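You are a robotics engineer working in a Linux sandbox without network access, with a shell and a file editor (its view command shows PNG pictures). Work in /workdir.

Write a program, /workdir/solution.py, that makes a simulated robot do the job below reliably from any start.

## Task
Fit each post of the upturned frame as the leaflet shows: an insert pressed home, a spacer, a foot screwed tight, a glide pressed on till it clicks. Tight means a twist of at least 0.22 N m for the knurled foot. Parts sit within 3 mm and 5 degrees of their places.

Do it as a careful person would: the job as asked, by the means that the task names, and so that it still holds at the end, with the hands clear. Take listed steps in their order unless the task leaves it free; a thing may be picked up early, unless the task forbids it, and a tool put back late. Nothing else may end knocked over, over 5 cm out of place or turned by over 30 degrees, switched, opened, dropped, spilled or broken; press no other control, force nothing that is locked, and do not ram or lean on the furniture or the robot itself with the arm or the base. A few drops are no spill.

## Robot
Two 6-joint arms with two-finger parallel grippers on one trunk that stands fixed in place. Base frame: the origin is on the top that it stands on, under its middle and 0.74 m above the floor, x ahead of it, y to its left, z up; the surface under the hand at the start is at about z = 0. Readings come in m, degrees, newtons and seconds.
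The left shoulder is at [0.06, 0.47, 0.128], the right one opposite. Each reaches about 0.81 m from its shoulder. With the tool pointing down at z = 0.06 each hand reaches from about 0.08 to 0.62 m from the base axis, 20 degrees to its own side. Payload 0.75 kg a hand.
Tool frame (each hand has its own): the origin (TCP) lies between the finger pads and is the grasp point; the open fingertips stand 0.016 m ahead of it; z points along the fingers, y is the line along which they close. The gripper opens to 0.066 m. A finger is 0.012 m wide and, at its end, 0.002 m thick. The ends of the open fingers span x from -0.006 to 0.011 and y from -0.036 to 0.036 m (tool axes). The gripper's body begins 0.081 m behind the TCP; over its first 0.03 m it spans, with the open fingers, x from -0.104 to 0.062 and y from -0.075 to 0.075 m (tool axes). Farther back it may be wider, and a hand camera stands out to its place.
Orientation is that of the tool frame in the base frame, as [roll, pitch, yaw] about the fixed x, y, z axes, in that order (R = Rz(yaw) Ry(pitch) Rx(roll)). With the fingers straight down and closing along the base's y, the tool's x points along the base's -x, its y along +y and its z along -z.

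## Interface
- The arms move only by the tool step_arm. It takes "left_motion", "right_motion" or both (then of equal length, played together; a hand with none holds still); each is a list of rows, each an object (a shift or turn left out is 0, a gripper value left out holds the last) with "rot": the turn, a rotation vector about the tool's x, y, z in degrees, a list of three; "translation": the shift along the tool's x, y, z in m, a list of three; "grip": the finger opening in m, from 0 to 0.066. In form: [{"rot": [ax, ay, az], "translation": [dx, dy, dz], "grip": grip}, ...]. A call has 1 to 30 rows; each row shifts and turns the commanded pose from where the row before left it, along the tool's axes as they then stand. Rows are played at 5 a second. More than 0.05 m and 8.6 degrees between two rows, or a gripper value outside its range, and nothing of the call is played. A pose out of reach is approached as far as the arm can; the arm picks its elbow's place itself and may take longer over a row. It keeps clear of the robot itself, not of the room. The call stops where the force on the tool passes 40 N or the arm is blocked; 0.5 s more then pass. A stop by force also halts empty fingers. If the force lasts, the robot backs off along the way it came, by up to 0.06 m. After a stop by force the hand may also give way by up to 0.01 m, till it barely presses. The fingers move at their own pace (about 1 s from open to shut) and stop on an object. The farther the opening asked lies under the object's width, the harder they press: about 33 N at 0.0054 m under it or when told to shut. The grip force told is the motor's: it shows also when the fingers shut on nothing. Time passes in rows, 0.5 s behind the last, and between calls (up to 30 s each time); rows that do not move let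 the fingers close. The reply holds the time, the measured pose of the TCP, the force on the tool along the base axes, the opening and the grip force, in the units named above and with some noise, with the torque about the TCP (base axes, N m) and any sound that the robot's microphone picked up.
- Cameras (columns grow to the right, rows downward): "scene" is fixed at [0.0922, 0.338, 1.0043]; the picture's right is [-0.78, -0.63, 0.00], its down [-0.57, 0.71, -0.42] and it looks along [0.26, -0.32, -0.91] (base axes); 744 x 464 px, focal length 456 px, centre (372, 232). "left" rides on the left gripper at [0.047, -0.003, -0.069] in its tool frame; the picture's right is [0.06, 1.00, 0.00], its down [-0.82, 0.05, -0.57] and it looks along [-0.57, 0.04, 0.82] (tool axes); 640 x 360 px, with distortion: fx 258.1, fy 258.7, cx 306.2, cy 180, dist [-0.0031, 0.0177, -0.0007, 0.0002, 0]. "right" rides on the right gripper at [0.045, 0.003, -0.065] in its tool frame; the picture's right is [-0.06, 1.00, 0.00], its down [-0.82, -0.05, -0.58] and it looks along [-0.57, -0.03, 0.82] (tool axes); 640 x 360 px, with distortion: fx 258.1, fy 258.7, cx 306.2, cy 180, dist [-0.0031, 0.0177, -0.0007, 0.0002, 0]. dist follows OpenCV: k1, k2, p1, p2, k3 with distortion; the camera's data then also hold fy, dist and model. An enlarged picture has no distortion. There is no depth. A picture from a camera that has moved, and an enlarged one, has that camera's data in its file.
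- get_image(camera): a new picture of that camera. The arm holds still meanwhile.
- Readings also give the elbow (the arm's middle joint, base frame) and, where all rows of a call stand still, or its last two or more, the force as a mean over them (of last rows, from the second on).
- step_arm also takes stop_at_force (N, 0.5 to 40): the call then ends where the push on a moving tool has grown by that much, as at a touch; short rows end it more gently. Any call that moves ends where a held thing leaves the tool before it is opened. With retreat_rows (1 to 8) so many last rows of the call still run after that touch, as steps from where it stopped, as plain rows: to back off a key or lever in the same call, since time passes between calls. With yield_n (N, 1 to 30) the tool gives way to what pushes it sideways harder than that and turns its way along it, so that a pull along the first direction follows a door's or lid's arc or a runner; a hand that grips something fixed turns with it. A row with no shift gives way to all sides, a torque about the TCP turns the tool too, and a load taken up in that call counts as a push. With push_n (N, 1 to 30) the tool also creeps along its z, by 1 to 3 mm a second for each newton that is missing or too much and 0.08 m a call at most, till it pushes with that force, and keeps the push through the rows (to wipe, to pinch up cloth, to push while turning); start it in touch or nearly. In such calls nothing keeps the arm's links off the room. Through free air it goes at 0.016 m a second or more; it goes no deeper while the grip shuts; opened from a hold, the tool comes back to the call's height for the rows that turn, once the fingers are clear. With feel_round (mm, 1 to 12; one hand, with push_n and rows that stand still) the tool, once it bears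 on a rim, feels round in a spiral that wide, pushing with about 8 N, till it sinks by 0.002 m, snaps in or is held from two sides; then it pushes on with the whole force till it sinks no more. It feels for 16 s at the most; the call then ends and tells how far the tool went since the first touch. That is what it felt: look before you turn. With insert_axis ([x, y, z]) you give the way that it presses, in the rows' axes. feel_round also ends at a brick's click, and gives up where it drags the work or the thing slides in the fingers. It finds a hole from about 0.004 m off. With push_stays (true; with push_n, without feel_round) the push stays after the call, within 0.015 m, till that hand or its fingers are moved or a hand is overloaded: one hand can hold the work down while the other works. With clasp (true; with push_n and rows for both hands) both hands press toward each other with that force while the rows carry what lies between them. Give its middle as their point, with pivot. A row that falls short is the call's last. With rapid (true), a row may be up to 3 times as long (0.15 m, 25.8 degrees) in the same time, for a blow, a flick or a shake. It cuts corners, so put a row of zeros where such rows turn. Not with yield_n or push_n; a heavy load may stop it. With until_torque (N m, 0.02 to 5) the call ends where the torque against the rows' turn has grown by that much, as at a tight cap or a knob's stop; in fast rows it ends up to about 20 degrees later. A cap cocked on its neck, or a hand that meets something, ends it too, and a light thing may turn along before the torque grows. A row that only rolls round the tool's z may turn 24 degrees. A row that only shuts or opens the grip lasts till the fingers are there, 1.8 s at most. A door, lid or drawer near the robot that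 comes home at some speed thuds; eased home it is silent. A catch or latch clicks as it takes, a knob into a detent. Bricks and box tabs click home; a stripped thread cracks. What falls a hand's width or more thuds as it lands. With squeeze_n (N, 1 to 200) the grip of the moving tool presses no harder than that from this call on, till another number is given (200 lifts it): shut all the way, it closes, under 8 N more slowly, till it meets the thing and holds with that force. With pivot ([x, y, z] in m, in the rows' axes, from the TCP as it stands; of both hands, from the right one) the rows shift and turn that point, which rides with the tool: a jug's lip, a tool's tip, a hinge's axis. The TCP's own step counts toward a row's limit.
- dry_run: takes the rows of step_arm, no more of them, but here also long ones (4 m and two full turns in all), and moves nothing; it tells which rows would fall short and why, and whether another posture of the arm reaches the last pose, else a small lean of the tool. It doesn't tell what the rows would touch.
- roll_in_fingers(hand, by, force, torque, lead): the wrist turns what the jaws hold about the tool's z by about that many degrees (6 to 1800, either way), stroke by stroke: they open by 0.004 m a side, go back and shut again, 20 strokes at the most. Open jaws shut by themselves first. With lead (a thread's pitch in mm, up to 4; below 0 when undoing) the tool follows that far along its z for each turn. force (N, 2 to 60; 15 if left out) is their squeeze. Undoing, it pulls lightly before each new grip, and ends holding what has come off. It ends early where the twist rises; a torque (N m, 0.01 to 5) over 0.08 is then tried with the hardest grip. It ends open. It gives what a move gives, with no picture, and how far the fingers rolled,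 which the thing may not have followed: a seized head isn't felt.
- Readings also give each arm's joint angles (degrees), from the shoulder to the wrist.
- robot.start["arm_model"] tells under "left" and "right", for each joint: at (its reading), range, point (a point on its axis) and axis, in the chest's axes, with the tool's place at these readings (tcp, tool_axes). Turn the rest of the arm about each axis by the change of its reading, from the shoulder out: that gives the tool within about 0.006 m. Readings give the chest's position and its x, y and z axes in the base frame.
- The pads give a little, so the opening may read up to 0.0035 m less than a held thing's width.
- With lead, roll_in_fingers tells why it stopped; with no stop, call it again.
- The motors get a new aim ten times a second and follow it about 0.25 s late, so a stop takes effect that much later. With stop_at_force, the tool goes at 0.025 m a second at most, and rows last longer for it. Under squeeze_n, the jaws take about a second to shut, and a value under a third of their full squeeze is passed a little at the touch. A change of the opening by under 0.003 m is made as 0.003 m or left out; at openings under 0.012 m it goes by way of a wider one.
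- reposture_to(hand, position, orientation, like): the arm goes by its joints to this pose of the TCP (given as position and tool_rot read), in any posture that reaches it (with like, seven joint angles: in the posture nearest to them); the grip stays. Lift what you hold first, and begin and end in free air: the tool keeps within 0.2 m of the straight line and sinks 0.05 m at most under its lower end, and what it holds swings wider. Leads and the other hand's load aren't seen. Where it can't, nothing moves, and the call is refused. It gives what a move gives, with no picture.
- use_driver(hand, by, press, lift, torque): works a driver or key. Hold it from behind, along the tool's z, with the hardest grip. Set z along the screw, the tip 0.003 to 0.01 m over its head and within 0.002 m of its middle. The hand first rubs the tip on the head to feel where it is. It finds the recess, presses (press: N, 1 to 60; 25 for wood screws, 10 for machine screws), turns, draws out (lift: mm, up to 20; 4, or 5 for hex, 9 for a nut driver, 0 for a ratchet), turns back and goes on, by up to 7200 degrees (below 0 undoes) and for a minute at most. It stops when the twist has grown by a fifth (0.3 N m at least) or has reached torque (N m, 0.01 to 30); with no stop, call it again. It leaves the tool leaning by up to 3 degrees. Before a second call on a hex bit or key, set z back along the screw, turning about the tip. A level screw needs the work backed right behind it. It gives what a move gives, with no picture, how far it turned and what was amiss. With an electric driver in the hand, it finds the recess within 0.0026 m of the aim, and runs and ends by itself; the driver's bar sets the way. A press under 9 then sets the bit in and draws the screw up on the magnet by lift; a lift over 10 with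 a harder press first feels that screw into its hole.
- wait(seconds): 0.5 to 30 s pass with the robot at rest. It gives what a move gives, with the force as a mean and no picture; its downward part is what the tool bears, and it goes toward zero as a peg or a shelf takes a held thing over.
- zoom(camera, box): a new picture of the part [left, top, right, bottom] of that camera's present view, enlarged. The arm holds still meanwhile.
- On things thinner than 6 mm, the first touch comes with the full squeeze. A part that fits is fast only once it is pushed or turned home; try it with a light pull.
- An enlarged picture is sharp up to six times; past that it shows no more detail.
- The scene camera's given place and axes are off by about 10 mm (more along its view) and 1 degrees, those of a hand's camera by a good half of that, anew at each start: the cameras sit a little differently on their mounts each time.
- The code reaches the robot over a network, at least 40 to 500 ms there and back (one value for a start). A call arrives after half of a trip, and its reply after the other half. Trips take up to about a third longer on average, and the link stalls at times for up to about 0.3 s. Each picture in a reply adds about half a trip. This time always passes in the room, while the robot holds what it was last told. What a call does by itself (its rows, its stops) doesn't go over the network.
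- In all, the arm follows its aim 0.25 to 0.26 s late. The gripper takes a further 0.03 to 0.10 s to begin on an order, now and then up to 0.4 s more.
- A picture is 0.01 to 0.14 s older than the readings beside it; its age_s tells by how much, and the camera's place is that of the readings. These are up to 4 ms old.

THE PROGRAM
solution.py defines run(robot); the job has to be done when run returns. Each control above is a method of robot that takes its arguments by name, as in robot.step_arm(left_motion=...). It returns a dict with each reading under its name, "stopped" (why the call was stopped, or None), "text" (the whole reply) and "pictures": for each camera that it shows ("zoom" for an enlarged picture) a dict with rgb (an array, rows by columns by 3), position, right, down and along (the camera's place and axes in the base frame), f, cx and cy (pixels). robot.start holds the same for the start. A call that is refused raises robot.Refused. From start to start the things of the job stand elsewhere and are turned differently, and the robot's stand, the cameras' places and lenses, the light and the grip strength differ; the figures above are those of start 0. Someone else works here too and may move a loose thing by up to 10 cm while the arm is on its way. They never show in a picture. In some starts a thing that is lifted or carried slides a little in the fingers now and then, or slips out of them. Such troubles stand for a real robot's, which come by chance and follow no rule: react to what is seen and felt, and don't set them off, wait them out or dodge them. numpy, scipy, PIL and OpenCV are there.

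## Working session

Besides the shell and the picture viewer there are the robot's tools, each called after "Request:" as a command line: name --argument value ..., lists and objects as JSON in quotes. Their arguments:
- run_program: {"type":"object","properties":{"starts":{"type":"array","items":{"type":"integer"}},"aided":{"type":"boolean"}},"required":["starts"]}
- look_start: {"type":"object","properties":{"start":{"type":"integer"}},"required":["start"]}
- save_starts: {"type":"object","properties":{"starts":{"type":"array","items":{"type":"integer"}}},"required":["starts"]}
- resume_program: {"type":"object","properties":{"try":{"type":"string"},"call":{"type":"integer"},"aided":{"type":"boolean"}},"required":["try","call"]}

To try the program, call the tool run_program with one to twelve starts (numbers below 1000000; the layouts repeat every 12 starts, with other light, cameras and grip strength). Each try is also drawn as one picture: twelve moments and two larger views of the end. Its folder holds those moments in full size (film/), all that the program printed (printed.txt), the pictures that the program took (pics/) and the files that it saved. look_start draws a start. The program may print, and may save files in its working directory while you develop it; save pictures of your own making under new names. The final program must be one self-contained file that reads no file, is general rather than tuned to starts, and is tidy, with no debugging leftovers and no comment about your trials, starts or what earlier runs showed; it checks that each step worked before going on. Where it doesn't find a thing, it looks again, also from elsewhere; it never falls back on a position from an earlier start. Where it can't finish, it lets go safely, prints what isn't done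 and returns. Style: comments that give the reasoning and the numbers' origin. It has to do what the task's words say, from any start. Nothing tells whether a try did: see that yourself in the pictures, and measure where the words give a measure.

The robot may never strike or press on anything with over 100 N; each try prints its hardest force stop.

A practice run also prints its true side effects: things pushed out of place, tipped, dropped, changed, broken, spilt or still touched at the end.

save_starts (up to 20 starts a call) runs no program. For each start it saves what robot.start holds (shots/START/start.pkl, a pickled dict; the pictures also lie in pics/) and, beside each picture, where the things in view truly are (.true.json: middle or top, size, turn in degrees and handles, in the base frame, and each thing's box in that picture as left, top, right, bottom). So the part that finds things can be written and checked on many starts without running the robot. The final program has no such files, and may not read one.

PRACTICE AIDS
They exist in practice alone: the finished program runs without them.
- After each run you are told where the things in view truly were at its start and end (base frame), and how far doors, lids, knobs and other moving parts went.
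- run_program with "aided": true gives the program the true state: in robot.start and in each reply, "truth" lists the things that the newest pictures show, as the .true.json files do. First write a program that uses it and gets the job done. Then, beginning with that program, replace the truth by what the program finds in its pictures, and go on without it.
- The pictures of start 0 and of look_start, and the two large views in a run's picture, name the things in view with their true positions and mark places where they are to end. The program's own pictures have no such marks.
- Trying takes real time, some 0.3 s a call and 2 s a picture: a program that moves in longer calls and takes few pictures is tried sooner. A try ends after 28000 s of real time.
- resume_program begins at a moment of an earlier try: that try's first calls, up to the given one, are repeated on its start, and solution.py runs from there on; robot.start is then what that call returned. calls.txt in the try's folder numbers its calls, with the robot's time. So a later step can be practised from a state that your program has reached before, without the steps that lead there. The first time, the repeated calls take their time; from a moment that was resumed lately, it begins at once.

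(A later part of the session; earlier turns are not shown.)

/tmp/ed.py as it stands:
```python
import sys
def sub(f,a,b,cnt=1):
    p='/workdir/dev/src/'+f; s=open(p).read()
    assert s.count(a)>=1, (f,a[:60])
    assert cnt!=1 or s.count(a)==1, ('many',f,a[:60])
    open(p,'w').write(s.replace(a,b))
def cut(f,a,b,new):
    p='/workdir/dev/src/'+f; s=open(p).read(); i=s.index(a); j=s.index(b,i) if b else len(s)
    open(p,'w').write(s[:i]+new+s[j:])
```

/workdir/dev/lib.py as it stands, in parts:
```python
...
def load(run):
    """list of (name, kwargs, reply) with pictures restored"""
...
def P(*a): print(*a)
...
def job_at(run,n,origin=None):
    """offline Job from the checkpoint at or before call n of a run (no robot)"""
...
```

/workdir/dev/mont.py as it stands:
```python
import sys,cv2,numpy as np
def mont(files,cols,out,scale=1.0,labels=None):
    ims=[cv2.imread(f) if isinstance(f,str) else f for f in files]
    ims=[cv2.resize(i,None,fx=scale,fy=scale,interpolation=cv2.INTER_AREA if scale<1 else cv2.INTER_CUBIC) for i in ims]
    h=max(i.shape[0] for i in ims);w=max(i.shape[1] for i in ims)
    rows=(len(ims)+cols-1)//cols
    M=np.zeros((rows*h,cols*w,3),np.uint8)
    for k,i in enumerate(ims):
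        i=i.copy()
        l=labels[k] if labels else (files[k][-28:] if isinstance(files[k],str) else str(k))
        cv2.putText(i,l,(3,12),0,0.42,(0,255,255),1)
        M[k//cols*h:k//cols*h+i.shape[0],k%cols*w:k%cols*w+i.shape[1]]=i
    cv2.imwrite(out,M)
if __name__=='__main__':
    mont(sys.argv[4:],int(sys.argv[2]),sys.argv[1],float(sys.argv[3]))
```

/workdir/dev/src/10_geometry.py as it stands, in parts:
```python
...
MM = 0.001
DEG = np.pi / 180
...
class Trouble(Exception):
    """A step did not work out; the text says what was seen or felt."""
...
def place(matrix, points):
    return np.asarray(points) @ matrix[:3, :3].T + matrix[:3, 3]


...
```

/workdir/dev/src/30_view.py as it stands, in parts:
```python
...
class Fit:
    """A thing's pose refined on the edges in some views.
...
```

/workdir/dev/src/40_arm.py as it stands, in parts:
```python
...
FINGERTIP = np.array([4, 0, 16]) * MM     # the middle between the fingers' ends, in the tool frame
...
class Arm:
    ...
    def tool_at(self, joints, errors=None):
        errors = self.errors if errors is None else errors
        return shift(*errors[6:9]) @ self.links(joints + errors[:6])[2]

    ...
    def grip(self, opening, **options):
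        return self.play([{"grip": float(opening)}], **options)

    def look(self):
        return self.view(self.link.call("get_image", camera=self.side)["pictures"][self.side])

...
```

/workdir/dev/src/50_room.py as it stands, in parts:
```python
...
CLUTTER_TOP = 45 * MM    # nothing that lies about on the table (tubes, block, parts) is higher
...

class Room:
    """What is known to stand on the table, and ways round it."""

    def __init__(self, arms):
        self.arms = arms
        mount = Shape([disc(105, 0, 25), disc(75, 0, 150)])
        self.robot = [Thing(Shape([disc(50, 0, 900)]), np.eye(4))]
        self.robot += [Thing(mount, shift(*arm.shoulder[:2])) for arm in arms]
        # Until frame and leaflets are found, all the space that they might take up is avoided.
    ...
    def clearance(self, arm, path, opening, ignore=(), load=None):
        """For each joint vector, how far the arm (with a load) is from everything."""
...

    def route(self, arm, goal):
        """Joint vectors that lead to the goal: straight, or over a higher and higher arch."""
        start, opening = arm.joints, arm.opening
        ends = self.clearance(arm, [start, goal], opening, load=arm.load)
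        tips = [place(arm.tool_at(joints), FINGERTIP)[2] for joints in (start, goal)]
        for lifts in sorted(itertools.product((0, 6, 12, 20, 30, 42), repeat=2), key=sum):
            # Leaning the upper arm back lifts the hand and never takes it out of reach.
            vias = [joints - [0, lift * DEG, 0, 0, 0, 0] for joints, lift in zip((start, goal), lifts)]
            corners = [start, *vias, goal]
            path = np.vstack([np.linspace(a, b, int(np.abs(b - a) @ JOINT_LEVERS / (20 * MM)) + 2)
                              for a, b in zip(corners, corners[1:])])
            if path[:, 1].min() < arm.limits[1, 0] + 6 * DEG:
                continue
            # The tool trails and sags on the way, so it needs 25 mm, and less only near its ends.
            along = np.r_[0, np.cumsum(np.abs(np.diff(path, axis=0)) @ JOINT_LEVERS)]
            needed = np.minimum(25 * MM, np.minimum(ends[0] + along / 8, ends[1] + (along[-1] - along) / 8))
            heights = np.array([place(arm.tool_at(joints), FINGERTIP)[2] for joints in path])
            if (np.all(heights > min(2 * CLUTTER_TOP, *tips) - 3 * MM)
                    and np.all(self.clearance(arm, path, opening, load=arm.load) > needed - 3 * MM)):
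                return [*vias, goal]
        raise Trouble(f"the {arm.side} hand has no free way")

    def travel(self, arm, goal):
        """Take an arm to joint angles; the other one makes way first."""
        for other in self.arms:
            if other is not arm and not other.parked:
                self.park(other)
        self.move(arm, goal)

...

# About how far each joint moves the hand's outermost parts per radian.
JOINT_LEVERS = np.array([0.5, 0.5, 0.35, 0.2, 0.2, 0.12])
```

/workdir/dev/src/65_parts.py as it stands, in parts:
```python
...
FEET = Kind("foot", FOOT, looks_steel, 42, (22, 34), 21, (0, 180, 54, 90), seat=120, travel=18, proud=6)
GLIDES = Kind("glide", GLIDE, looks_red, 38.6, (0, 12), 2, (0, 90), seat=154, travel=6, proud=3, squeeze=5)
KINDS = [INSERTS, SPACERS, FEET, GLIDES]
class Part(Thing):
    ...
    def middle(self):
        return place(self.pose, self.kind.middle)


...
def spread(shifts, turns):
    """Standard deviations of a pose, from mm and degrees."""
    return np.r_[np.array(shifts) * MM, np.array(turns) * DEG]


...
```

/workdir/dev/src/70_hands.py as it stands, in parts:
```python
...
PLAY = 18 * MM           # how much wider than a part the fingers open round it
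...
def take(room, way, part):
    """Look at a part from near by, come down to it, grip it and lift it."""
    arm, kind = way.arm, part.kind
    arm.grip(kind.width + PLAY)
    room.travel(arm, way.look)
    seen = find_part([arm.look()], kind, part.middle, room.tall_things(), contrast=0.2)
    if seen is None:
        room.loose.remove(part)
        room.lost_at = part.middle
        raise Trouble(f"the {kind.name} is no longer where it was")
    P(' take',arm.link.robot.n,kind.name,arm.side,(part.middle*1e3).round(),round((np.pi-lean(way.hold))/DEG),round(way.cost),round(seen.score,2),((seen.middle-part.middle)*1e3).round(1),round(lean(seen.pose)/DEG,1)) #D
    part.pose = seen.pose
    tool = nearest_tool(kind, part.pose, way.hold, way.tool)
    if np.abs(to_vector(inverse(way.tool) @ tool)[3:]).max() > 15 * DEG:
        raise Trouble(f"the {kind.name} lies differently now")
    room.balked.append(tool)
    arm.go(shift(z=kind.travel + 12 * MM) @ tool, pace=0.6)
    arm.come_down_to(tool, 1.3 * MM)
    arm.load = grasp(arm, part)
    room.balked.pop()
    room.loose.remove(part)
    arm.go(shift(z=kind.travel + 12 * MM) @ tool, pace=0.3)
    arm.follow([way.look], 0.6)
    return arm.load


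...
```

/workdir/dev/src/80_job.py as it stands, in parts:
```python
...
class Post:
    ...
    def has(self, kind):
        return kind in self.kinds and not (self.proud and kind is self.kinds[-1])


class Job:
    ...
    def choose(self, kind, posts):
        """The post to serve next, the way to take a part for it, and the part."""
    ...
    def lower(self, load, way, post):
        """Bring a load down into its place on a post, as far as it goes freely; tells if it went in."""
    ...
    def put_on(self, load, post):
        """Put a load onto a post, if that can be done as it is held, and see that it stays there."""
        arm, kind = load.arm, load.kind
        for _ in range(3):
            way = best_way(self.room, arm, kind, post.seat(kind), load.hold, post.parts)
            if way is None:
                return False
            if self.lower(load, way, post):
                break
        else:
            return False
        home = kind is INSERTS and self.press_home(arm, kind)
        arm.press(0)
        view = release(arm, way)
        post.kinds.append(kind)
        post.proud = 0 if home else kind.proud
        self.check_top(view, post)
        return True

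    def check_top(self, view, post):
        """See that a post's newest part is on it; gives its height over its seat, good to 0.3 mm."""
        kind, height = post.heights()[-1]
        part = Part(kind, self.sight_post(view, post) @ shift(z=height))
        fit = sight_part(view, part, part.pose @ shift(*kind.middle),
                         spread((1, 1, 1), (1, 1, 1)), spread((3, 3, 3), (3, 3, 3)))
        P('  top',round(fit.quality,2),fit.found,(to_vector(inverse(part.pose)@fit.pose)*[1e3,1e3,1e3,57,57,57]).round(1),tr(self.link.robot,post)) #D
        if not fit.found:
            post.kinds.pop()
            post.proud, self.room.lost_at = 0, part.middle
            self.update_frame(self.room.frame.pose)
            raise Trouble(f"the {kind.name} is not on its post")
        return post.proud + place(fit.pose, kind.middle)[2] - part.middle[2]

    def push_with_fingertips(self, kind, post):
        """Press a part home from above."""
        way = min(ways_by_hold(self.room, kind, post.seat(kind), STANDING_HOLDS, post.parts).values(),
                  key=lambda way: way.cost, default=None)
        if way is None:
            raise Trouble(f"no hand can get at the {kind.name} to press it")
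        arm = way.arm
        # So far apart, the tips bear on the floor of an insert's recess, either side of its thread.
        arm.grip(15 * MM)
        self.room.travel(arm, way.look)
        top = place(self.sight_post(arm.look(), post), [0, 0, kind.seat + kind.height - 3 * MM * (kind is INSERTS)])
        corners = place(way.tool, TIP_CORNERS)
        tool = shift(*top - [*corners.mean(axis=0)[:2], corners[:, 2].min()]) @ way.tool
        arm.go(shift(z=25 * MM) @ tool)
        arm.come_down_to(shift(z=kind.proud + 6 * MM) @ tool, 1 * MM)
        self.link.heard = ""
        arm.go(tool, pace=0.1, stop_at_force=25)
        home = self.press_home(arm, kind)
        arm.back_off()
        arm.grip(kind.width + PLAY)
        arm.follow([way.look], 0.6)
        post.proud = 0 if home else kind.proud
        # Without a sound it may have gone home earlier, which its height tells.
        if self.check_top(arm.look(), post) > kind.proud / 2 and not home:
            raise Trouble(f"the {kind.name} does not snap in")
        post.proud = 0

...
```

```bash
cd /workdir/dev; cat > /tmp/p3.py <<'EOF'
from ed import *
cut('50_room.py','    def route(self','    def travel(self','''    def route(self, arm, goal):
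        """Joint vectors that lead to the goal with room to spare."""
        start, opening = arm.joints, arm.opening
        ends = self.clearance(arm, [start, goal], opening, load=arm.load)
        tips = [place(arm.tool_at(joints), FINGERTIP)[2] for joints in (start, goal)]
        for detour in detours():
            vias = np.clip([start, goal] + detour, *(arm.limits + np.array([6, -6]) * DEG).T)
            corners = [start, *vias, goal]
            path = np.vstack([np.linspace(a, b, int(np.abs(b - a) @ JOINT_LEVERS / (20 * MM)) + 2)
                              for a, b in zip(corners, corners[1:])])
            # The tool trails and sags on the way, so it needs 25 mm, and less only near its ends.
            along = np.r_[0, np.cumsum(np.abs(np.diff(path, axis=0)) @ JOINT_LEVERS)]
            needed = np.minimum(25 * MM, np.minimum(ends[0] + along / 8, ends[1] + (along[-1] - along) / 8))
            heights = np.array([place(arm.tool_at(joints), FINGERTIP)[2] for joints in path])
            if (vias[:, [2, 4]].min() > 10 * DEG and heights.min() > min(2 * CLUTTER_TOP, *tips) - 3 * MM
                    and np.all(self.clearance(arm, path, opening, load=arm.load) > needed - 3 * MM)):
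                return [*vias, goal]
        raise Trouble(f"the {arm.side} hand has no free way")

''')
sub('50_room.py','''

# About how far each joint moves the hand's outermost parts per radian.
JOINT_LEVERS = np.array([0.5, 0.5, 0.35, 0.2, 0.2, 0.12])
''','')
sub('50_room.py','''class Room:''','''# About how far each joint moves the hand's outermost parts per radian.
JOINT_LEVERS = np.array([0.5, 0.5, 0.35, 0.2, 0.2, 0.12])


def detours():
    """Joint offsets for two via points: none, higher and higher arches, then swerves at random."""
    # Leaning the upper arm back lifts the hand and never takes it out of reach.
    lift = np.array([0, -1, 0, 0, 0, 0])
    for lifts in sorted(itertools.product((0, 6, 12, 20, 30, 42), repeat=2), key=sum):
        yield np.outer(lifts, lift) * DEG
    random = np.random.default_rng(0)
    for size in np.linspace(10, 35, 400) * DEG:
        yield size * (lift + random.normal(size=(2, 6)) * [0.4, 0.5, 0.7, 0.2, 0.6, 0.7])


class Room:''')
sub('70_hands.py','''    arm.grip(kind.width + PLAY)
    room.travel(arm, way.look)
    seen''','''    arm.grip(kind.width + PLAY)
    room.balked.append(way.tool)
    room.travel(arm, way.look)
    seen''')
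sub('70_hands.py','''    room.balked.append(tool)
''','')
sub('65_parts.py','travel=6, proud=3, squeeze=5','travel=6, proud=1, squeeze=5')
sub('80_job.py','''            if self.lower(load, way, post):
                break
''','''            self.room.balked.append(way.tool)
            if self.lower(load, way, post):
                self.room.balked.pop()
                break
''')
sub('80_job.py','''        return post.proud + place(fit.pose, kind.middle)[2] - part.middle[2]
''','''        # One view cannot tell higher from nearer, but a fitted part is centred on its post.
        fit = Fit([view], part, spread((0.2, 0.2, 5), (0.5, 0.5, 1)), start=fit.pose)
        P('  height',round((post.proud + place(fit.pose, kind.middle)[2] - part.middle[2])*1e3,1),round(fit.quality,2)) #D
        return post.proud + place(fit.pose, kind.middle)[2] - part.middle[2]
''')
sub('80_job.py','''        post.proud = 0 if home else kind.proud
        # Without a sound it may have gone home earlier, which its height tells.
        if self.check_top(arm.look(), post) > kind.proud / 2 and not home:
            raise Trouble(f"the {kind.name} does not snap in")
        post.proud = 0
''','''        post.proud = 0 if home else kind.proud
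        height = self.check_top(arm.look(), post)
        # If it stays silent twice, it may have gone home earlier, which its height tells.
        if not (home or post.binds and height < kind.proud / 2):
            post.binds = True
            raise Trouble(f"the {kind.name} does not snap in")
        post.proud, post.binds = 0, False
''')
EOF
python /tmp/p3.py; cat > t26.py <<'EOF'
exec(open('lib.py').read())
import time
job=job_at('015_start5',749); room=job.room
post,way,part=job.choose(GLIDES,[p for p in job.posts if not p.has(GLIDES)])
arm=way.arm; t=time.time(); r=room.route(arm,way.look); print(time.time()-t,np.array(r)/DEG)
EOF
python t26.py; python build.py e0.py
```

```text
 choose [[51, 3, 1], [1, 1, 1], [51, 3, 1]] [0, 0, 0]
2.2510266304016113 [[ 19.0184 -18.5042  97.6329  -0.9779  93.6818   2.4349]
 [-79.3524  37.9268  37.8814   0.9594  68.6765 -23.9247]
 [-82.0203  49.6317  49.1037  -1.2788  81.3047 -22.0978]]
```

Request:
run_program --starts '[0,1,2,3,4,6]' --aided true

```text
start 0: the program ran to its end; ended at 2488 s after 944 calls; force stops 2, the hardest at 45 N; side effects: none; picture: runs/016_start0/film.png
truly, at the start (base frame, m): upturned stool frame middle [0.345, 0.129, 0.06], turned -89.0 degrees; brass spacer middle [0.313, 0.383, 0.006], turned -84.0 degrees; brass spacer middle [0.333, 0.332, 0.006], turned -24.0 degrees; brass spacer middle [0.476, 0.33, 0.006], turned -142.0 degrees; brass spacer middle [0.327, 0.431, 0.006], turned -166.0 degrees; push-in insert middle [0.049, 0.236, 0.015], turned 9.0 degrees; knurled foot middle [0.106, 0.105, 0.02], turned 139.0 degrees; rubber glide middle [0.114, -0.132, 0.006], turned 100.0 degrees; push-in insert middle [0.442, 0.427, 0.015], turned 2.0 degrees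; knurled foot middle [0.621, -0.189, 0.02], turned -35.0 degrees; rubber glide middle [0.449, -0.072, 0.006], turned -108.0 degrees; push-in insert middle [0.203, 0.317, 0.015], turned 123.0 degrees; knurled foot middle [0.314, -0.157, 0.024], turned -81.0 degrees; rubber glide middle [0.349, -0.062, 0.006], turned 85.0 degrees; push-in insert middle [0.199, 0.156, 0.015], turned -175.0 degrees; knurled foot middle [0.184, -0.023, 0.02], turned -134.0 degrees
truly, at the end (base frame, m): upturned stool frame middle [0.341, 0.133, 0.06], turned -89.0 degrees; push-in insert middle [0.263, 0.257, 0.115], turned 91.0 degrees; knurled foot middle [0.413, 0.26, 0.14], turned 122.0 degrees; rubber glide middle [0.413, 0.26, 0.16], turned 175.0 degrees; push-in insert middle [0.413, 0.26, 0.115], turned 1.0 degrees; knurled foot middle [0.418, 0.01, 0.14], turned 0.0 degrees; rubber glide middle [0.263, 0.257, 0.16], turned 153.0 degrees; push-in insert middle [0.418, 0.01, 0.115], turned 91.0 degrees; knurled foot middle [0.268, 0.007, 0.14], turned -76.0 degrees; rubber glide middle [0.418, 0.01, 0.16], turned 87.0 degrees; push-in insert middle [0.268, 0.007, 0.115], turned 91.0 degrees; knurled foot middle [0.263, 0.257, 0.14], turned 48.0 degrees; rubber glide middle [0.268, 0.007, 0.16], turned -68.0 degrees; short tube middle [0.285, -0.43, 0.013], turned 0.0 degrees; short tube middle [0.445, -0.43, 0.013], turned 0.0 degrees; long tube middle [0.365, -0.36, 0.013], turned 0.0 degrees
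Setback: the insert does not snap in.
Setback: the spacer has slipped out of the fingers.
Setback: the glide is not on its post.

start 1: the program ran to its end; ended at 2398 s after 904 calls; force stops 0; side effects: none; picture: runs/016_start1/film.png
truly, at the start (base frame, m): upturned stool frame middle [0.231, 0.169, 0.06], turned 52.0 degrees; brass spacer middle [0.429, 0.297, 0.006], turned -26.0 degrees; brass spacer middle [0.483, 0.339, 0.006], turned 23.0 degrees; brass spacer middle [0.591, 0.392, 0.006], turned 144.0 degrees; brass spacer middle [0.457, 0.424, 0.006], turned -122.0 degrees; push-in insert middle [0.439, 0.141, 0.015], turned 13.0 degrees; knurled foot middle [0.289, -0.132, 0.024], turned -98.0 degrees; rubber glide middle [0.458, 0.078, 0.006], turned -163.0 degrees; push-in insert middle [0.336, 0.41, 0.015], turned -158.0 degrees; knurled foot middle [0.133, -0.141, 0.02], turned 54.0 degrees; rubber glide middle [0.523, -0.155, 0.006], turned 157.0 degrees; push-in insert middle [0.383, 0.499, 0.015], turned 175.0 degrees; knurled foot middle [0.202, -0.096, 0.02], turned -81.0 degrees; rubber glide middle [0.551, -0.299, 0.006], turned -35.0 degrees; push-in insert middle [0.241, 0.424, 0.015], turned -85.0 degrees; knurled foot middle [0.447, -0.044, 0.02], turned 23.0 degrees
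truly, at the end (base frame, m): upturned stool frame middle [0.227, 0.172, 0.06], turned 53.0 degrees; brass spacer middle [0.361, 0.227, 0.132], turned -55.0 degrees; push-in insert middle [0.092, 0.117, 0.115], turned 53.0 degrees; knurled foot middle [0.212, 0.027, 0.14], turned -92.0 degrees; rubber glide middle [0.362, 0.227, 0.16], turned -155.0 degrees; push-in insert middle [0.212, 0.027, 0.115], turned 143.0 degrees; knurled foot middle [0.242, 0.317, 0.14], turned 90.0 degrees; rubber glide middle [0.092, 0.117, 0.16], turned -97.0 degrees; push-in insert middle [0.242, 0.317, 0.115], turned -127.0 degrees; knurled foot middle [0.362, 0.227, 0.14], turned -137.0 degrees; rubber glide middle [0.242, 0.317, 0.16], turned 7.0 degrees; push-in insert middle [0.362, 0.227, 0.115], turned 53.0 degrees; knurled foot middle [0.092, 0.117, 0.14], turned 2.0 degrees; rubber glide middle [0.212, 0.027, 0.16], turned 20.0 degrees; short tube middle [0.285, -0.43, 0.013], turned 0.0 degrees; short tube middle [0.445, -0.43, 0.013], turned 0.0 degrees
truly, parts that move: cold tap turns from 0 (shut) to 85 (open) degrees: 0 at the start, 0 to 0 on the way, 0 at the end
Setback: the left arm was stopped on its way: stopped in row 8 (left hand): the held thing left the tool; the commanded pose is now the measured one.
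Setback: the spacer is not on its post.

start 2: the program crashed; ended at 1984 s after 736 calls; force stops 1, the hardest at 43 N; side effects: lf foot3 is still touched; picture: runs/016_start2/film.png
truly, at the start (base frame, m): upturned stool frame middle [0.411, 0.098, 0.06], turned 87.0 degrees; brass spacer middle [0.427, 0.299, 0.006], turned 38.0 degrees; brass spacer middle [0.306, 0.437, 0.006], turned -21.0 degrees; brass spacer middle [0.305, 0.345, 0.006], turned 24.0 degrees; brass spacer middle [0.415, 0.367, 0.006], turned -177.0 degrees; push-in insert middle [0.484, 0.473, 0.015], turned 116.0 degrees; knurled foot middle [0.635, -0.161, 0.02], turned -69.0 degrees; rubber glide middle [0.4, -0.146, 0.006], turned -73.0 degrees; push-in insert middle [0.205, 0.299, 0.015], turned -156.0 degrees; knurled foot middle [0.17, 0.0, 0.02], turned 51.0 degrees; rubber glide middle [0.434, -0.219, 0.006], turned 14.0 degrees; push-in insert middle [0.241, 0.18, 0.015], turned 155.0 degrees; knurled foot middle [0.485, -0.139, 0.02], turned 36.0 degrees; rubber glide middle [0.241, 0.048, 0.006], turned 159.0 degrees; push-in insert middle [0.365, 0.301, 0.015], turned -166.0 degrees; knurled foot middle [0.136, -0.162, 0.02], turned 72.0 degrees
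truly, at the end (base frame, m): upturned stool frame middle [0.413, 0.099, 0.06], turned 89.0 degrees; brass spacer middle [0.491, 0.222, 0.132], turned -17.0 degrees; brass spacer middle [0.341, 0.226, 0.132], turned 19.0 degrees; push-in insert middle [0.341, 0.226, 0.115], turned 179.0 degrees; knurled foot middle [0.485, -0.027, 0.14], turned -98.0 degrees; rubber glide middle [0.4, -0.146, 0.006], turned -73.0 degrees; push-in insert middle [0.491, 0.223, 0.115], turned -91.0 degrees; knurled foot middle [0.491, 0.223, 0.14], turned 75.0 degrees; rubber glide middle [0.434, -0.219, 0.006], turned 14.0 degrees; push-in insert middle [0.485, -0.027, 0.115], turned -1.0 degrees; knurled foot middle [0.335, -0.024, 0.14], turned 48.0 degrees; rubber glide middle [0.241, 0.048, 0.006], turned 159.0 degrees; push-in insert middle [0.335, -0.024, 0.115], turned 178.0 degrees; knurled foot middle [0.368, 0.018, 0.338], turned 1.0 degrees; foot block middle [0.27, -0.185, 0.011], turned -102.0 degrees; feet leaflet middle [0.629, 0.115, 0.133], turned -90.0 degrees
ck: the right camera does not make out the foot in the other hand.
Setback: the right camera does not make out the foot in the other hand.
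Setback: the right camera does not make out the foot in the other hand.
Setback: the right camera does not make out the foot in the other hand.
Setback: the right camera does not make out the foot in the other hand.
Setback: the right camera does not make out the foot in the other hand.
Setback: the right camera does not make out the foot in the other hand.
Setback: the right camera does not make out the foot in the other hand.
Setback: the right camera does not make out the foot in the other hand.
Setback: the right camera does not make out the foot in the other hand.
Setback: the right camera does not make out the foot in the other hand.
Setback: the right camera does not make out the foot in the other hand.
Setback: the right camera does not make out the foot in the other hand.
Giving up: too many setbacks with the foot.
Traceback (most recent call last):
  File "solution.py", line 2045, in run
    job.finish()
    ~~~~~~~~~~^^
  File "solution.py", line 2029, in finish
    action()
    ~~~~~~^^
  File "solution.py", line 1996, in recover
    self.set_down(hand_over(self.room, arm.load) if lean(arm.load.hold) < 120 * DEG else arm.load)
                  ~~~~~~~~~^^^^^^^^^^^^^^^^^^^^^
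  File "solution.py", line 1624, in hand_over
    fit = sight_part(taker.look(), part, part.pose @ shift(*kind.middle),
  File "solution.py", line 1320, in sight_part
    fit = Fit([view], part, far, about, blockers, start=move @ part.pose)
  File "solution.py", line 470, in __init__
    step = np.linalg.solve(self.information + prior,
numpy.linalg.LinAlgError: Singular matrix

start 3: the program ran to its end; ended at 1321 s after 564 calls; force stops 1, the hardest at 50 N; side effects: none; picture: runs/016_start3/film.png
truly, at the start (base frame, m): upturned stool frame middle [0.232, 0.18, 0.06], turned 166.0 degrees; brass spacer middle [0.605, 0.41, 0.006], turned -21.0 degrees; brass spacer middle [0.451, 0.252, 0.006], turned 116.0 degrees; brass spacer middle [0.329, 0.422, 0.006], turned 106.0 degrees; brass spacer middle [0.136, 0.358, 0.006], turned -126.0 degrees; push-in insert middle [0.47, 0.366, 0.015], turned 10.0 degrees; knurled foot middle [0.281, -0.027, 0.02], turned 1.0 degrees; rubber glide middle [0.426, 0.018, 0.006], turned 177.0 degrees; push-in insert middle [0.462, 0.16, 0.015], turned -166.0 degrees; knurled foot middle [0.437, -0.045, 0.02], turned -24.0 degrees; rubber glide middle [0.35, -0.023, 0.006], turned 17.0 degrees; push-in insert middle [0.219, 0.379, 0.015], turned 40.0 degrees; knurled foot middle [0.143, -0.061, 0.02], turned 45.0 degrees; rubber glide middle [0.471, 0.094, 0.006], turned -175.0 degrees; push-in insert middle [0.405, 0.433, 0.015], turned -93.0 degrees; knurled foot middle [0.455, -0.136, 0.02], turned 20.0 degrees
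truly, at the end (base frame, m): upturned stool frame middle [0.232, 0.181, 0.06], turned 166.0 degrees; brass spacer middle [0.336, 0.077, 0.134], turned 139.0 degrees; brass spacer middle [0.371, 0.221, 0.134], turned 35.0 degrees; brass spacer middle [0.128, 0.282, 0.134], turned 135.0 degrees; brass spacer middle [0.136, 0.358, 0.006], turned -126.0 degrees; push-in insert middle [0.128, 0.283, 0.115], turned -104.0 degrees; knurled foot middle [0.281, -0.027, 0.02], turned 1.0 degrees; rubber glide middle [0.426, 0.018, 0.006], turned 177.0 degrees; push-in insert middle [0.093, 0.138, 0.115], turned -104.0 degrees; knurled foot middle [0.437, -0.045, 0.02], turned -24.0 degrees; rubber glide middle [0.35, -0.023, 0.006], turned 17.0 degrees; push-in insert middle [0.335, 0.078, 0.115], turned 77.0 degrees; knurled foot middle [0.143, -0.061, 0.02], turned 45.0 degrees; rubber glide middle [0.471, 0.094, 0.006], turned -175.0 degrees; push-in insert middle [0.371, 0.224, 0.115], turned -104.0 degrees; knurled foot middle [0.455, -0.136, 0.02], turned 20.0 degrees
truly, parts that move: cold tap turns from 0 (shut) to 85 (open) degrees: 0 at the start, 0 to 0 on the way, 0 at the end
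Setback: the insert does not snap in.
Setback: the left hand met something 30 mm too early.
Setback: the left hand met something 31 mm too early.
Setback: the left hand met something 30 mm too early.
Setback: the left hand met something 26 mm too early.
Setback: the spacer is no longer where it was.
Setback: the left hand met something 1 mm too early.
Setback: no hand can get at a spacer.
Setback: no hand can get at a spacer.
Setback: the left hand met something 30 mm too early.
Setback: no hand can get at a spacer.
Setback: no hand can get at a spacer.
Setback: no spacer was found.
Setback: the left arm was stopped on its way: stopped in row 6 (left hand): the force on the tool passed its limit at 50 N (the readings are from after the stop); the commanded pose is now the measured one.
Setback: no hand can get at a spacer.
Setback: no hand can get at a spacer.
Setback: the left hand met something 30 mm too early.
Setback: no hand can get at a spacer.
Setback: the left hand met something 274 mm too early.
Setback: the spacer is no longer where it was.
Setback: no spacer was found.
Setback: no hand can get at a spacer.
Giving up: too many setbacks with the spacer.
Not done on post 1: spacer, foot, glide.
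Not done on post 2: foot, glide.
Not done on post 3: foot, glide.
Not done on post 4: foot, glide.

start 4: the program ran to its end; ended at 1964 s after 768 calls; force stops 0; side effects: none; picture: runs/016_start4/film.png
truly, at the start (base frame, m): upturned stool frame middle [0.312, 0.229, 0.06], turned -89.0 degrees; brass spacer middle [0.554, 0.518, 0.006], turned -83.0 degrees; brass spacer middle [0.435, 0.508, 0.006], turned 111.0 degrees; brass spacer middle [0.327, 0.439, 0.006], turned -56.0 degrees; brass spacer middle [0.234, 0.477, 0.006], turned 116.0 degrees; push-in insert middle [0.457, 0.56, 0.015], turned 176.0 degrees; knurled foot middle [0.466, 0.15, 0.02], turned 10.0 degrees; rubber glide middle [0.137, -0.076, 0.006], turned 177.0 degrees; push-in insert middle [0.476, 0.391, 0.015], turned 142.0 degrees; knurled foot middle [0.218, 0.026, 0.02], turned -7.0 degrees; rubber glide middle [0.539, -0.054, 0.006], turned -140.0 degrees; push-in insert middle [0.171, 0.323, 0.015], turned -35.0 degrees; knurled foot middle [0.138, 0.219, 0.02], turned 114.0 degrees; rubber glide middle [0.464, 0.286, 0.006], turned 43.0 degrees; push-in insert middle [0.243, 0.424, 0.015], turned -175.0 degrees; knurled foot middle [0.441, 0.027, 0.02], turned 150.0 degrees
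truly, at the end (base frame, m): upturned stool frame middle [0.309, 0.23, 0.06], turned -89.0 degrees; brass spacer middle [0.388, 0.107, 0.132], turned 175.0 degrees; brass spacer middle [0.382, 0.356, 0.132], turned 107.0 degrees; brass spacer middle [0.232, 0.352, 0.132], turned 3.0 degrees; push-in insert middle [0.237, 0.103, 0.115], turned 92.0 degrees; knurled foot middle [0.231, 0.353, 0.14], turned -97.0 degrees; rubber glide middle [0.231, 0.353, 0.16], turned -145.0 degrees; push-in insert middle [0.387, 0.106, 0.115], turned 1.0 degrees; knurled foot middle [0.381, 0.356, 0.14], turned 34.0 degrees; rubber glide middle [0.237, 0.103, 0.16], turned -92.0 degrees; push-in insert middle [0.381, 0.356, 0.115], turned 91.0 degrees; knurled foot middle [0.237, 0.103, 0.14], turned 110.0 degrees; rubber glide middle [0.381, 0.356, 0.16], turned 57.0 degrees; push-in insert middle [0.231, 0.353, 0.115], turned 91.0 degrees; knurled foot middle [0.387, 0.106, 0.14], turned -150.0 degrees; rubber glide middle [0.387, 0.106, 0.16], turned 19.0 degrees

start 6: the program ran to its end; ended at 2337 s after 846 calls; force stops 0; side effects: none; picture: runs/016_start6/film.png
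truly, at the start (base frame, m): upturned stool frame middle [0.323, 0.223, 0.06], turned -90.0 degrees; brass spacer middle [0.233, 0.424, 0.006], turned 39.0 degrees; brass spacer middle [0.655, 0.456, 0.006], turned -130.0 degrees; brass spacer middle [0.471, 0.345, 0.006], turned 166.0 degrees; brass spacer middle [0.516, 0.522, 0.006], turned -102.0 degrees; push-in insert middle [0.395, 0.471, 0.015], turned -5.0 degrees; knurled foot middle [0.139, 0.156, 0.02], turned 176.0 degrees; rubber glide middle [0.429, -0.024, 0.006], turned 77.0 degrees; push-in insert middle [0.259, 0.551, 0.015], turned 47.0 degrees; knurled foot middle [0.14, 0.017, 0.02], turned -89.0 degrees; rubber glide middle [0.442, -0.132, 0.006], turned -96.0 degrees; push-in insert middle [0.45, 0.538, 0.015], turned -62.0 degrees; knurled foot middle [0.462, 0.155, 0.02], turned 167.0 degrees; rubber glide middle [0.48, 0.071, 0.006], turned -173.0 degrees; push-in insert middle [0.393, 0.602, 0.015], turned 10.0 degrees; knurled foot middle [0.338, 0.016, 0.02], turned 65.0 degrees
truly, at the end (base frame, m): upturned stool frame middle [0.32, 0.225, 0.06], turned -90.0 degrees; brass spacer middle [0.396, 0.101, 0.132], turned 7.0 degrees; brass spacer middle [0.395, 0.351, 0.132], turned -117.0 degrees; push-in insert middle [0.245, 0.35, 0.115], turned 0.0 degrees; knurled foot middle [0.245, 0.35, 0.14], turned -138.0 degrees; rubber glide middle [0.395, 0.35, 0.16], turned 105.0 degrees; push-in insert middle [0.395, 0.35, 0.115], turned 90.0 degrees; knurled foot middle [0.246, 0.1, 0.14], turned 19.0 degrees; rubber glide middle [0.396, 0.1, 0.16], turned -80.0 degrees; push-in insert middle [0.246, 0.1, 0.115], turned -179.0 degrees; knurled foot middle [0.395, 0.35, 0.14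], turned 149.0 degrees; rubber glide middle [0.245, 0.35, 0.16], turned -143.0 degrees; push-in insert middle [0.396, 0.1, 0.115], turned -90.0 degrees; knurled foot middle [0.396, 0.1, 0.14], turned 90.0 degrees; rubber glide middle [0.246, 0.1, 0.16], turned -14.0 degrees; short tube middle [0.285, -0.33, 0.013], turned 0.0 degrees
Setback: the foot has slipped out of the fingers.
```

```bash
cd /workdir
tail -qn1 runs/016_start*/out.txt; grep -n "TROUBLE\|    ! " runs/016_start3/out.txt | cut -c1-200 | head -40
```

```text
end 944 2488.4 2700 112 293
end 904 2397.9 2684 100 304
  load 735 0.05 57 False [26.7 14.3 11.3 -3.4 -3.8 -4.4]
end 564 1320.5 1044 105 311
end 768 1963.5 2271 84 300
end 846 2337.0 2587 95 312
24:    ! 92 snap None
45:    ! 124 snap None
60:TROUBLE 144 the insert does not snap in
82:    ! 183 snap None
99:    ! 209 snap None
107:TROUBLE 221 the left hand met something 30 mm too early
110:TROUBLE 229 the left hand met something 31 mm too early
113:TROUBLE 236 the left hand met something 30 mm too early
116:TROUBLE 244 the left hand met something 26 mm too early
118:TROUBLE 250 the spacer is no longer where it was
121:    ! 258 None stopped in row 13 (left hand): the force on the tool changed by as much as was asked; the commanded pose now lies on the row's line, as far along as the tool got
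122:TROUBLE 258 the left hand met something 1 mm too early
154:TROUBLE 303 no hand can get at a spacer
171:TROUBLE 335 no hand can get at a spacer
174:TROUBLE 360 the left hand met something 30 mm too early
176:TROUBLE 362 no hand can get at a spacer
178:TROUBLE 400 no hand can get at a spacer
179:TROUBLE 432 no spacer was found
180:    ! 440 None stopped in row 6 (left hand): the force on the tool passed its limit at 50 N (the readings are from after the stop); the commanded pose is now the measured one
181:TROUBLE 440 the left arm was stopped on its way: stopped in row 6 (left hand): the force on the tool passed its limit at 50 N (the readings are from after the stop); the commanded pose is now the 
183:TROUBLE 460 no hand can get at a spacer
185:TROUBLE 465 no hand can get at a spacer
188:TROUBLE 477 the left hand met something 30 mm too early
190:TROUBLE 479 no hand can get at a spacer
193:TROUBLE 504 the left hand met something 274 mm too early
195:TROUBLE 510 the spacer is no longer where it was
196:TROUBLE 544 no spacer was found
198:TROUBLE 560 no hand can get at a spacer
```

```bash
cd /workdir; cut -c1-220 runs/016_start3/out.txt | sed -n 1,175p
```

```text
57 survey 24 iiiissssffffggg
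CK 57
 choose [[11, 12, 12, 11], [10, 11, 11, 11], [10, 10, 11, 10], [10, 11, 11, 10]] [11, 10, 10, 10]
 take 60 insert left [457. 157.  24.] 0 1 1.76 [-0.1  0.4 -0.3] 0.1
   cdt 2 [ 0.5  0.4 -1.7]
  gripped 0.0372 33.3
  load 68 0.73 162 True [ 0.8 -0.4  0.1 -0.   1.3 -0.5]
  post 68 0.72 344 [ 0.2 -0.3  0.1 -0.  -0.2 -0. ]
   cdt 2 [ 0.5  0.4 -0.8]
  over 71 [ 0.5  0.4 21.7]
  in [-0.4 -0.2 13.4] [0.6, -0.1, 0.7]
  down [-0.2  0.1  1.3] [0.2, 2.6, 6.1]
   press 12 [0.5, 2.8, 18.6] [-0.3 -0.   2. ]
   press 13 [1.8, 1.9, 21.6] [-0.3 -0.1  2. ]
   press 19 [1.4, 1.6, 27.9] [-0.4  0.1  2. ]
   press 24 [3.2, 1.8, 31.5] [-0.5  0.   1.9]
   press 28 [2.7, 0.5, 35.0] [-0.5  0.   1.9]
  post 84 0.79 459 [-0.2  0.1  0.6  0.  -0.2 -0. ]
  top 0.88 True [ 0.1 -0.   0.1 -0.  -0.1 -0. ] [('frame', [0.232, 0.18, 0.06], 0, 166.0), ('insert', [0.093, 0.137, 0.116], 0, -104.0)]
  height 1.1 0.88
CK 84
  post 87 0.76 354 [ 0.4  0.   0.4 -0.1 -0.2 -0. ]
   cdt 2 [0.  1.  0.1]
    ! 92 snap None
   press 12 [1.0, -1.6, 17.4] [ 0.1  0.4 -0.2]
  post 97 0.8 454 [-0.4 -0.2  0.5  0.  -0.2 -0. ]
  top 0.89 True [-0.  -0.1  0.1 -0.1  0.1  0. ] [('frame', [0.232, 0.18, 0.06], 0, 166.0), ('insert', [0.093, 0.137, 0.115], 0, -104.0)]
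  height 0.1 0.89
CK 97
 choose [[10, 11, 11], [10, 10, 10], [10, 11, 10]] [10, 10, 10]
 take 100 insert left [215. 378.  24.] 0 1 1.74 [-0.5  0.3  0.6] 0.2
   cdt 3 [-0.5  0.  -0.6]
  gripped 0.0372 32.9
  load 109 0.72 163 True [ 0.6 -0.4 -0.5  0.3  1.4 -0. ]
  post 109 0.56 160 [-0.3  0.1 -0.5 -0.  -0.1  0.3]
   cdt 4 [-0.8  0.1  1.2]
  over 114 [-0.8  0.1 23.7]
  in [-0.7  0.  14.8] [1.1, -0.4, 1.5]
  down [-0.8  0.1  4. ] [1.3, 0.5, 7.5]
   press 12 [1.8, -0.9, 16.2] [-0.8 -0.1  1.4]
   press 16 [3.4, -1.1, 17.5] [-0.7 -0.   1.3]
   press 25 [3.3, -0.9, 28.1] [-0.8 -0.1  0.9]
   press 30 [3.3, -2.3, 32.0] [-0.9  0.   0.5]
   press 34 [2.3, -0.2, 34.3] [-0.9 -0.1  0.5]
    ! 124 snap None
  post 127 0.67 203 [ 0.7  0.  -0.9 -0.1 -0.1 -0.3]
  top 0.84 True [ 0.  -0.1 -1.  -0.1 -0.3  0.3] [('frame', [0.232, 0.18, 0.06], 0, 166.0), ('insert', [0.336, 0.078, 0.115], 0, 77.0)]
  height -0.2 0.84
CK 127
  post 130 0.68 201 [-0.1 -0.2 -1.  -0.1 -0.1  0. ]
   cdt 2 [-1.  -0.1 -0.6]
   press 12 [1.3, -0.7, 14.6] [-0.6 -0.5  0.1]
   press 17 [1.9, -1.9, 17.3] [-0.6 -0.4  0.1]
   press 27 [0.5, -1.0, 25.5] [-0.5 -0.4  0.1]
   press 35 [0.5, -0.8, 33.5] [-0.7 -0.5 -0. ]
   press 37 [1.1, -1.4, 33.0] [-0.7 -0.4 -0. ]
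  post 144 0.71 200 [ 0.1 -0.1 -1.  -0.1 -0.1 -0. ]
  top 0.88 True [-0.  -0.1 -0.9 -0.2 -0.1  0.3] [('frame', [0.232, 0.18, 0.06], 0, 166.0), ('insert', [0.336, 0.078, 0.115], 0, 77.0)]
  height -0.1 0.88
TROUBLE 144 the insert does not snap in
  post 149 0.68 208 [ 0.   0.2 -1.1 -0.1 -0.1  0. ]
   cdt 3 [-0.1 -0.6  1.9]
   press 12 [1.2, -0.9, 13.9] [-0.3 -0.8  0.4]
   press 18 [2.2, -4.1, 21.8] [-0.4 -0.9  0.3]
   press 23 [1.6, -0.8, 23.7] [-0.4 -0.9  0.3]
   press 33 [2.5, -2.7, 31.8] [-0.4 -0.9  0.3]
   press 37 [1.2, -3.3, 38.3] [-0.5 -0.9  0.2]
  post 164 0.7 203 [-0.1 -0.1 -0.9 -0.1 -0.1 -0. ]
  top 0.88 True [ 0.  -0.  -0.9 -0.1 -0.2  0.3] [('frame', [0.232, 0.18, 0.06], 0, 166.0), ('insert', [0.336, 0.078, 0.115], 0, 77.0)]
  height -0.1 0.88
CK 164
 choose [[10, 10], [10, 11]] [10, 10]
 take 167 insert left [466. 363.  23.] 0 1 1.74 [-0.3  0.2 -0.1] 0.3
   cdt 3 [ 0.7 -0.3  1.2]
  gripped 0.0372 32.7
  load 176 0.7 157 True [-0.2 -0.4 -1.  -0.4 -0.9 -0.8]
  post 176 0.94 196 [-0.5  0.   0.5  0.1 -0.2  0. ]
   cdt 3 [-0.3 -0.2 -0.9]
  over 180 [-0.3 -0.2 21.6]
  in [ 0.4  1.  13.4] [1.4, 0.6, 1.1]
  down [0.5 1.2 1.2] [1.2, 4.6, 14.1]
    ! 183 snap None
   press 12 [1.0, 3.5, 23.3] [0.6 1.3 1.1]
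  post 189 0.88 378 [ 0.3  0.   0.5  0.2 -0.2  0. ]
  top 0.84 True [-0.1  0.  -0.1  0.1 -0.  -0.2] [('frame', [0.232, 0.18, 0.06], 0, 166.0), ('insert', [0.128, 0.283, 0.115], 0, -104.0)]
  height -0.1 0.84
CK 189
 choose [[10]] [10]
 take 192 insert left [401. 431.  25.] 0 0 1.75 [-0.4  0.2 -0.7] 0.2
   cdt 3 [-0.2 -0.5 -0.1]
  gripped 0.0372 32.8
  load 201 0.7 162 True [-0.5 -0.4  0.   0.5  1.6  0.3]
  post 201 0.76 146 [-0.   0.2 -0.4  0.1 -0.2 -0.2]
   cdt 3 [-0.5  0.1  0.4]
  over 205 [-0.5  0.1 22.9]
  in [-0.8  0.1 14.3] [1.0, 0.7, 1.5]
  down [-0.5  0.1  1.9] [1.3, -0.2, 4.6]
   press 12 [1.0, 1.1, 15.9] [-0.5 -0.   1. ]
    ! 209 snap None
   press 16 [1.9, 1.2, 18.7] [-0.   0.1  0.1]
  post 215 0.75 184 [-0.2  0.1 -0.6  0.1 -0.1 -0. ]
  top 0.8 True [ 0.1 -0.1 -0.2 -0.  -0.2  0.3] [('frame', [0.232, 0.18, 0.06], 0, 166.0), ('insert', [0.371, 0.224, 0.115], 0, -104.0)]
  height -0.2 0.8
CK 215
 choose [[47, 14, 20, 9], [47, 13, 19, 8], [48, 13, 19, 8], [48, 13, 19, 8]] [8, 8, 8, 8]
 take 219 spacer left [131. 357.   5.] 40 31 1.86 [-2.5  0.5 -0.9] 0.1
TROUBLE 221 the left hand met something 30 mm too early
 choose [[1000, 14, 20, 9], [1000, 13, 19, 8], [1000, 13, 19, 8], [1000, 13, 19, 8]] [8, 8, 8, 8]
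 take 227 spacer left [446. 250.   5.] 0 5 1.3 [-0.2 -0.2  0.1] 0.1
TROUBLE 229 the left hand met something 31 mm too early
 choose [[1000, 20, 20, 9], [1000, 20, 19, 8], [1000, 20, 19, 8], [1000, 20, 19, 8]] [8, 8, 8, 8]
 take 234 spacer left [446. 249.   5.] 0 12 1.51 [-0.1  0.6  0.3] 0.1
TROUBLE 236 the left hand met something 30 mm too early
 choose [[1000, 54, 20, 9], [1000, 53, 19, 8], [1000, 53, 19, 8], [1000, 53, 19, 8]] [8, 8, 8, 8]
 take 242 spacer left [598. 408.   6.] 0 11 1.39 [ 2.5 -0.6 -0.6] 0.1
TROUBLE 244 the left hand met something 26 mm too early
 choose [[1000, 54, 30, 9], [1000, 53, 31, 8], [1000, 53, 31, 8], [1000, 53, 31, 8]] [8, 8, 8, 8]
TROUBLE 250 the spacer is no longer where it was
 choose [[1000, 54, 9], [1000, 53, 8], [1000, 53, 8], [1000, 53, 8]] [8, 8, 8, 8]
 take 256 spacer left [325. 420.   5.] 0 0 1.37 [-0.8  1.5 -1.8] 0.3
    ! 258 None stopped in row 13 (left hand): the force on the tool changed by as much as was asked; the commanded pose now lies on the row's line, as far along as the tool got
TROUBLE 258 the left hand met something 1 mm too early
 choose [[1000, 54, 11], [1000, 53, 11], [1000, 53, 10], [1000, 53, 10]] [8, 8, 8, 8]
 take 264 spacer left [324. 421.   4.] 0 2 1.66 [ 0.5 -1.   1.5] 0.4
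   cdt 1 [0.2 0.8 0.7]
  gripped 0.0248 32.3
  load 271 0.85 99 True [ 1.7 -0.4 -0.5 -0.1  3.1  0. ]
  post 271 0.94 242 [-0.1  0.6  0.1  0.3  0.3  0.5]
   cdt 2 [ 0.4  0.2 -0.9]
  over 274 [0.4 0.2 4.6]
  in [0.6 0.3 1.2] [-1.7, 4.3, 14.2]
  down [0.6 0.3 1.2] [-1.7, 4.3, 14.2]
  post 280 0.93 356 [ 0.1 -0.3 -0.   0.3 -0.1 -0.3]
  top 0.87 True [-1.2  1.3  0.1  5.6  2.9  0.1] [('frame', [0.232, 0.18, 0.06], 0, 166.0), ('spacer', [0.129, 0.282, 0.134], 7, 135.0), ('insert', [0.128, 0.283, 0.115], 0, -104.0)]
  height 1.6 0.71
CK 280
 choose [[1000, 54], [1000, 54], [1000, 54]] [8, 8, 8]
 take 283 spacer left [446. 250.   5.] 0 46 1.59 [ 0.3 -0.1 -1. ] 0.5
   cdt 2 [ 0.2  0.4 -1.5]
  gripped 0.0248 32.9
  load 291 0.79 95 True [-1.5 -0.1  0.6  1.6  0.9  0. ]
  post 291 0.69 182 [-0.3  0.5 -2.1 -0.2  0.7 -0.7]
   cdt 2 [-0.6 -0.3 -1. ]
  over 294 [-0.6 -0.3  4.5]
  in [-0.4 -0.4  3.1] [-0.4, 2.3, 10.8]
  in5 [-0.4 -0.6  2.9] [0.2, 2.3, 14.8]
  felt [ 1.4 -2.3  1.8] [1.8, 0.6, 8.5]
  down [ 1.4 -2.4  1.8] [0.6, 2.5, 11.8]
  post 303 0.73 193 [ 0.8 -0.5 -0.8  0.1 -0.1  0.6]
  top 0.88 True [-2.8  1.5 -1.5 -2.6  5.2 -0.1] [('frame', [0.232, 0.181, 0.06], 0, 166.0), ('spacer', [0.371, 0.221, 0.134], 8, 35.0), ('insert', [0.371, 0.224, 0.115], 0, -104.0)]
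  height 1.9 0.22
CK 303
 choose [[1000], [1000]] [8, 8]
TROUBLE 303 no hand can get at a spacer
 choose [[61], [61]] [8, 8]
 take 312 spacer left [600. 408.   6.] 0 53 1.44 [-0.2 -0.5 -1.9] 1.0
   cdt 4 [-0.6  0.4 -1.8]
  gripped 0.0246 33.0
  load 323 0.79 103 True [ 1.5 -0.2  0.7  2.   1.6  0. ]
  post 323 0.57 125 [-0.8  0.1 -1.6  0.4  0.4  1. ]
   cdt 2 [ 0.5 -0.2  0.7]
  over 326 [ 0.5 -0.2  6.2]
  in [ 0.8 -0.6  2.4] [1.0, 1.8, 8.7]
  in5 [ 1.3 -0.1  1.5] [0.8, 1.5, 12.0]
  down [ 1.3 -0.1  1.5] [0.8, 1.5, 12.0]
  post 333 0.59 111 [ 0.2 -0.2 -1.3 -0.2  0.1 -0.3]
  top 0.87 True [-1.2  1.3  1.2  3.3  4.1  0. ] [('frame', [0.232, 0.181, 0.06], 0, 166.0), ('spacer', [0.336, 0.077, 0.134], 9, 139.0), ('insert', [0.335, 0.078, 0.115], 0, 77.0)]
  height 3.0 0.65
CK 333
 choose [[1000]] [8]
TROUBLE 335 no hand can get at a spacer
 choose [[87]] [8]
 take 358 spacer left [131. 357.   6.] 40 71 1.9 [-2.3  0.4 -1.2] 0.1
TROUBLE 360 the left hand met something 30 mm too early
 choose [[1000]] [8]
```

```bash
cd /workdir/dev; cat >> lib.py <<'EOF'
def show(L,a,b,side='left'):
    for i in range(a,b+1):
        n,k,r=L[i]; m=k.get(side+'_motion') or k.get('left_motion') or k.get('right_motion') or []
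        tot=np.sum([x.get('translation',[0,0,0]) for x in m],0)*1e3 if m else ''
        print(i,n,len(m),np.round(tot,1) if m else '',{a:b for a,b in k.items() if 'motion' not in a and a not in('like','orientation')},np.round(np.array(r.get(side+'_position',[0,0,0]))*1e3,1),r.get(side+'_ft_force'),r.get(side+'_grip_width'),r.get('heard') or '',(r.get('stopped') or '')[:70],r.get('refused',''))
EOF
cat > t27.py <<'EOF'
exec(open('lib.py').read())
L=load('016_start3'); show(L,216,231)
print(L[221][2]['text'][:900])
EOF
python t27.py
```

```text
216 step_arm 1 [0. 0. 0.] {} [386.2 218.4 212.4] [-3.9, 1.7, -1.4] 0.0442   
217 step_arm 30 [  88.8 -113.3  204.4] {} [168.9 351.7  77.8] [2.6, -1.8, -0.8] 0.0442   
218 step_arm 2 [-5.6 -4.3  7.8] {} [158.4 355.9  75.8] [3.0, -1.0, -1.2] 0.0442   
219 get_image 0  {'camera': 'left'} [0. 0. 0.] None None   
220 step_arm 4 [ 3.6 -0.  51.5] {} [150.2 356.   64.4] [0.4, 0.1, 1.4] 0.0442   
221 step_arm 14 [ 9.4 -0.1 11.7] {'stop_at_force': 25} [151.  355.4  50. ] [0.9, 0.2, 0.2] 0.0442   
222 step_arm 1 [0. 0. 0.] {} [151.1 355.4  49.5] [0.9, -0.6, 1.9] 0.0522   
223 step_arm 6 [-22.8   2.5 -37.2] {} [151.3 355.3  88.9] [-0.5, 0.9, -1.8] 0.0522   
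224 step_arm 1 [0. 0. 0.] {} [151.6 355.4  89.6] [-0.8, -0.4, -1.2] 0.0442   
225 step_arm 30 [ -31.9  134.1 -172.8] {} [377.3 293.8 190. ] [-2.3, 1.2, -1.3] 0.0442   
226 step_arm 20 [-77.5 -29.9  97.8] {} [482.7 265.8 115.5] [1.6, -0.3, 1.6] 0.0442   
227 get_image 0  {'camera': 'left'} [0. 0. 0.] None None   
228 step_arm 4 [19.7  5.  46.8] {} [469.5 252.3  67.8] [1.5, 0.6, 1.6] 0.0442   
229 step_arm 14 [ 0.7  0.2 15. ] {'stop_at_force': 25} [470.  251.9  52.3] [1.4, -0.7, 0.7] 0.0442   
230 step_arm 1 [0. 0. 0.] {} [470.  251.7  51.6] [-0.9, -0.1, 0.0] 0.0522   
231 step_arm 6 [ -0.5  -6.2 -49.7] {} [469.5 251.8  84.2] [-0.2, -0.7, -1.9] 0.0522   
time: 546.3
left_position: [0.151, 0.3554, 0.05]
left_tool_rot: [180.0, 39.4, 0.3]
left_ft_force: [0.9, 0.2, 0.2]
left_torque: [0.01, 0.02, -0.02]
left_grip_width: 0.0442
left_finger_force: 0.1
left_joint angles: [27.6, -2.1, 0.0, 140.9, 17.7, 77.8, -161.7]
left_elbow: [0.1028, 0.448, 0.43]
right_position: [0.3416, -0.5219, 0.2983]
right_tool_rot: [177.6, 15.7, 167.7]
right_ft_force: [0.0, 0.0, -0.6]
right_torque: [0.05, 0.02, 0.0]
right_grip_width: 0.0659
right_finger_force: 0.1
right_joint angles: [-12.1, -22.8, 0.0, 100.7, 2.4, 86.4, 0.0]
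right_elbow: [0.0001, -0.457, 0.4278]
left joints allow a turn about the tool's z of: [10.0, 0.0]
chest position: [0.0001, 0.0003, 0.1279]
chest axes: [[1.0, 0.0, 0.0], [0.0, 1.0, 0.0], [0.0, 0.0, 1.0]]
```

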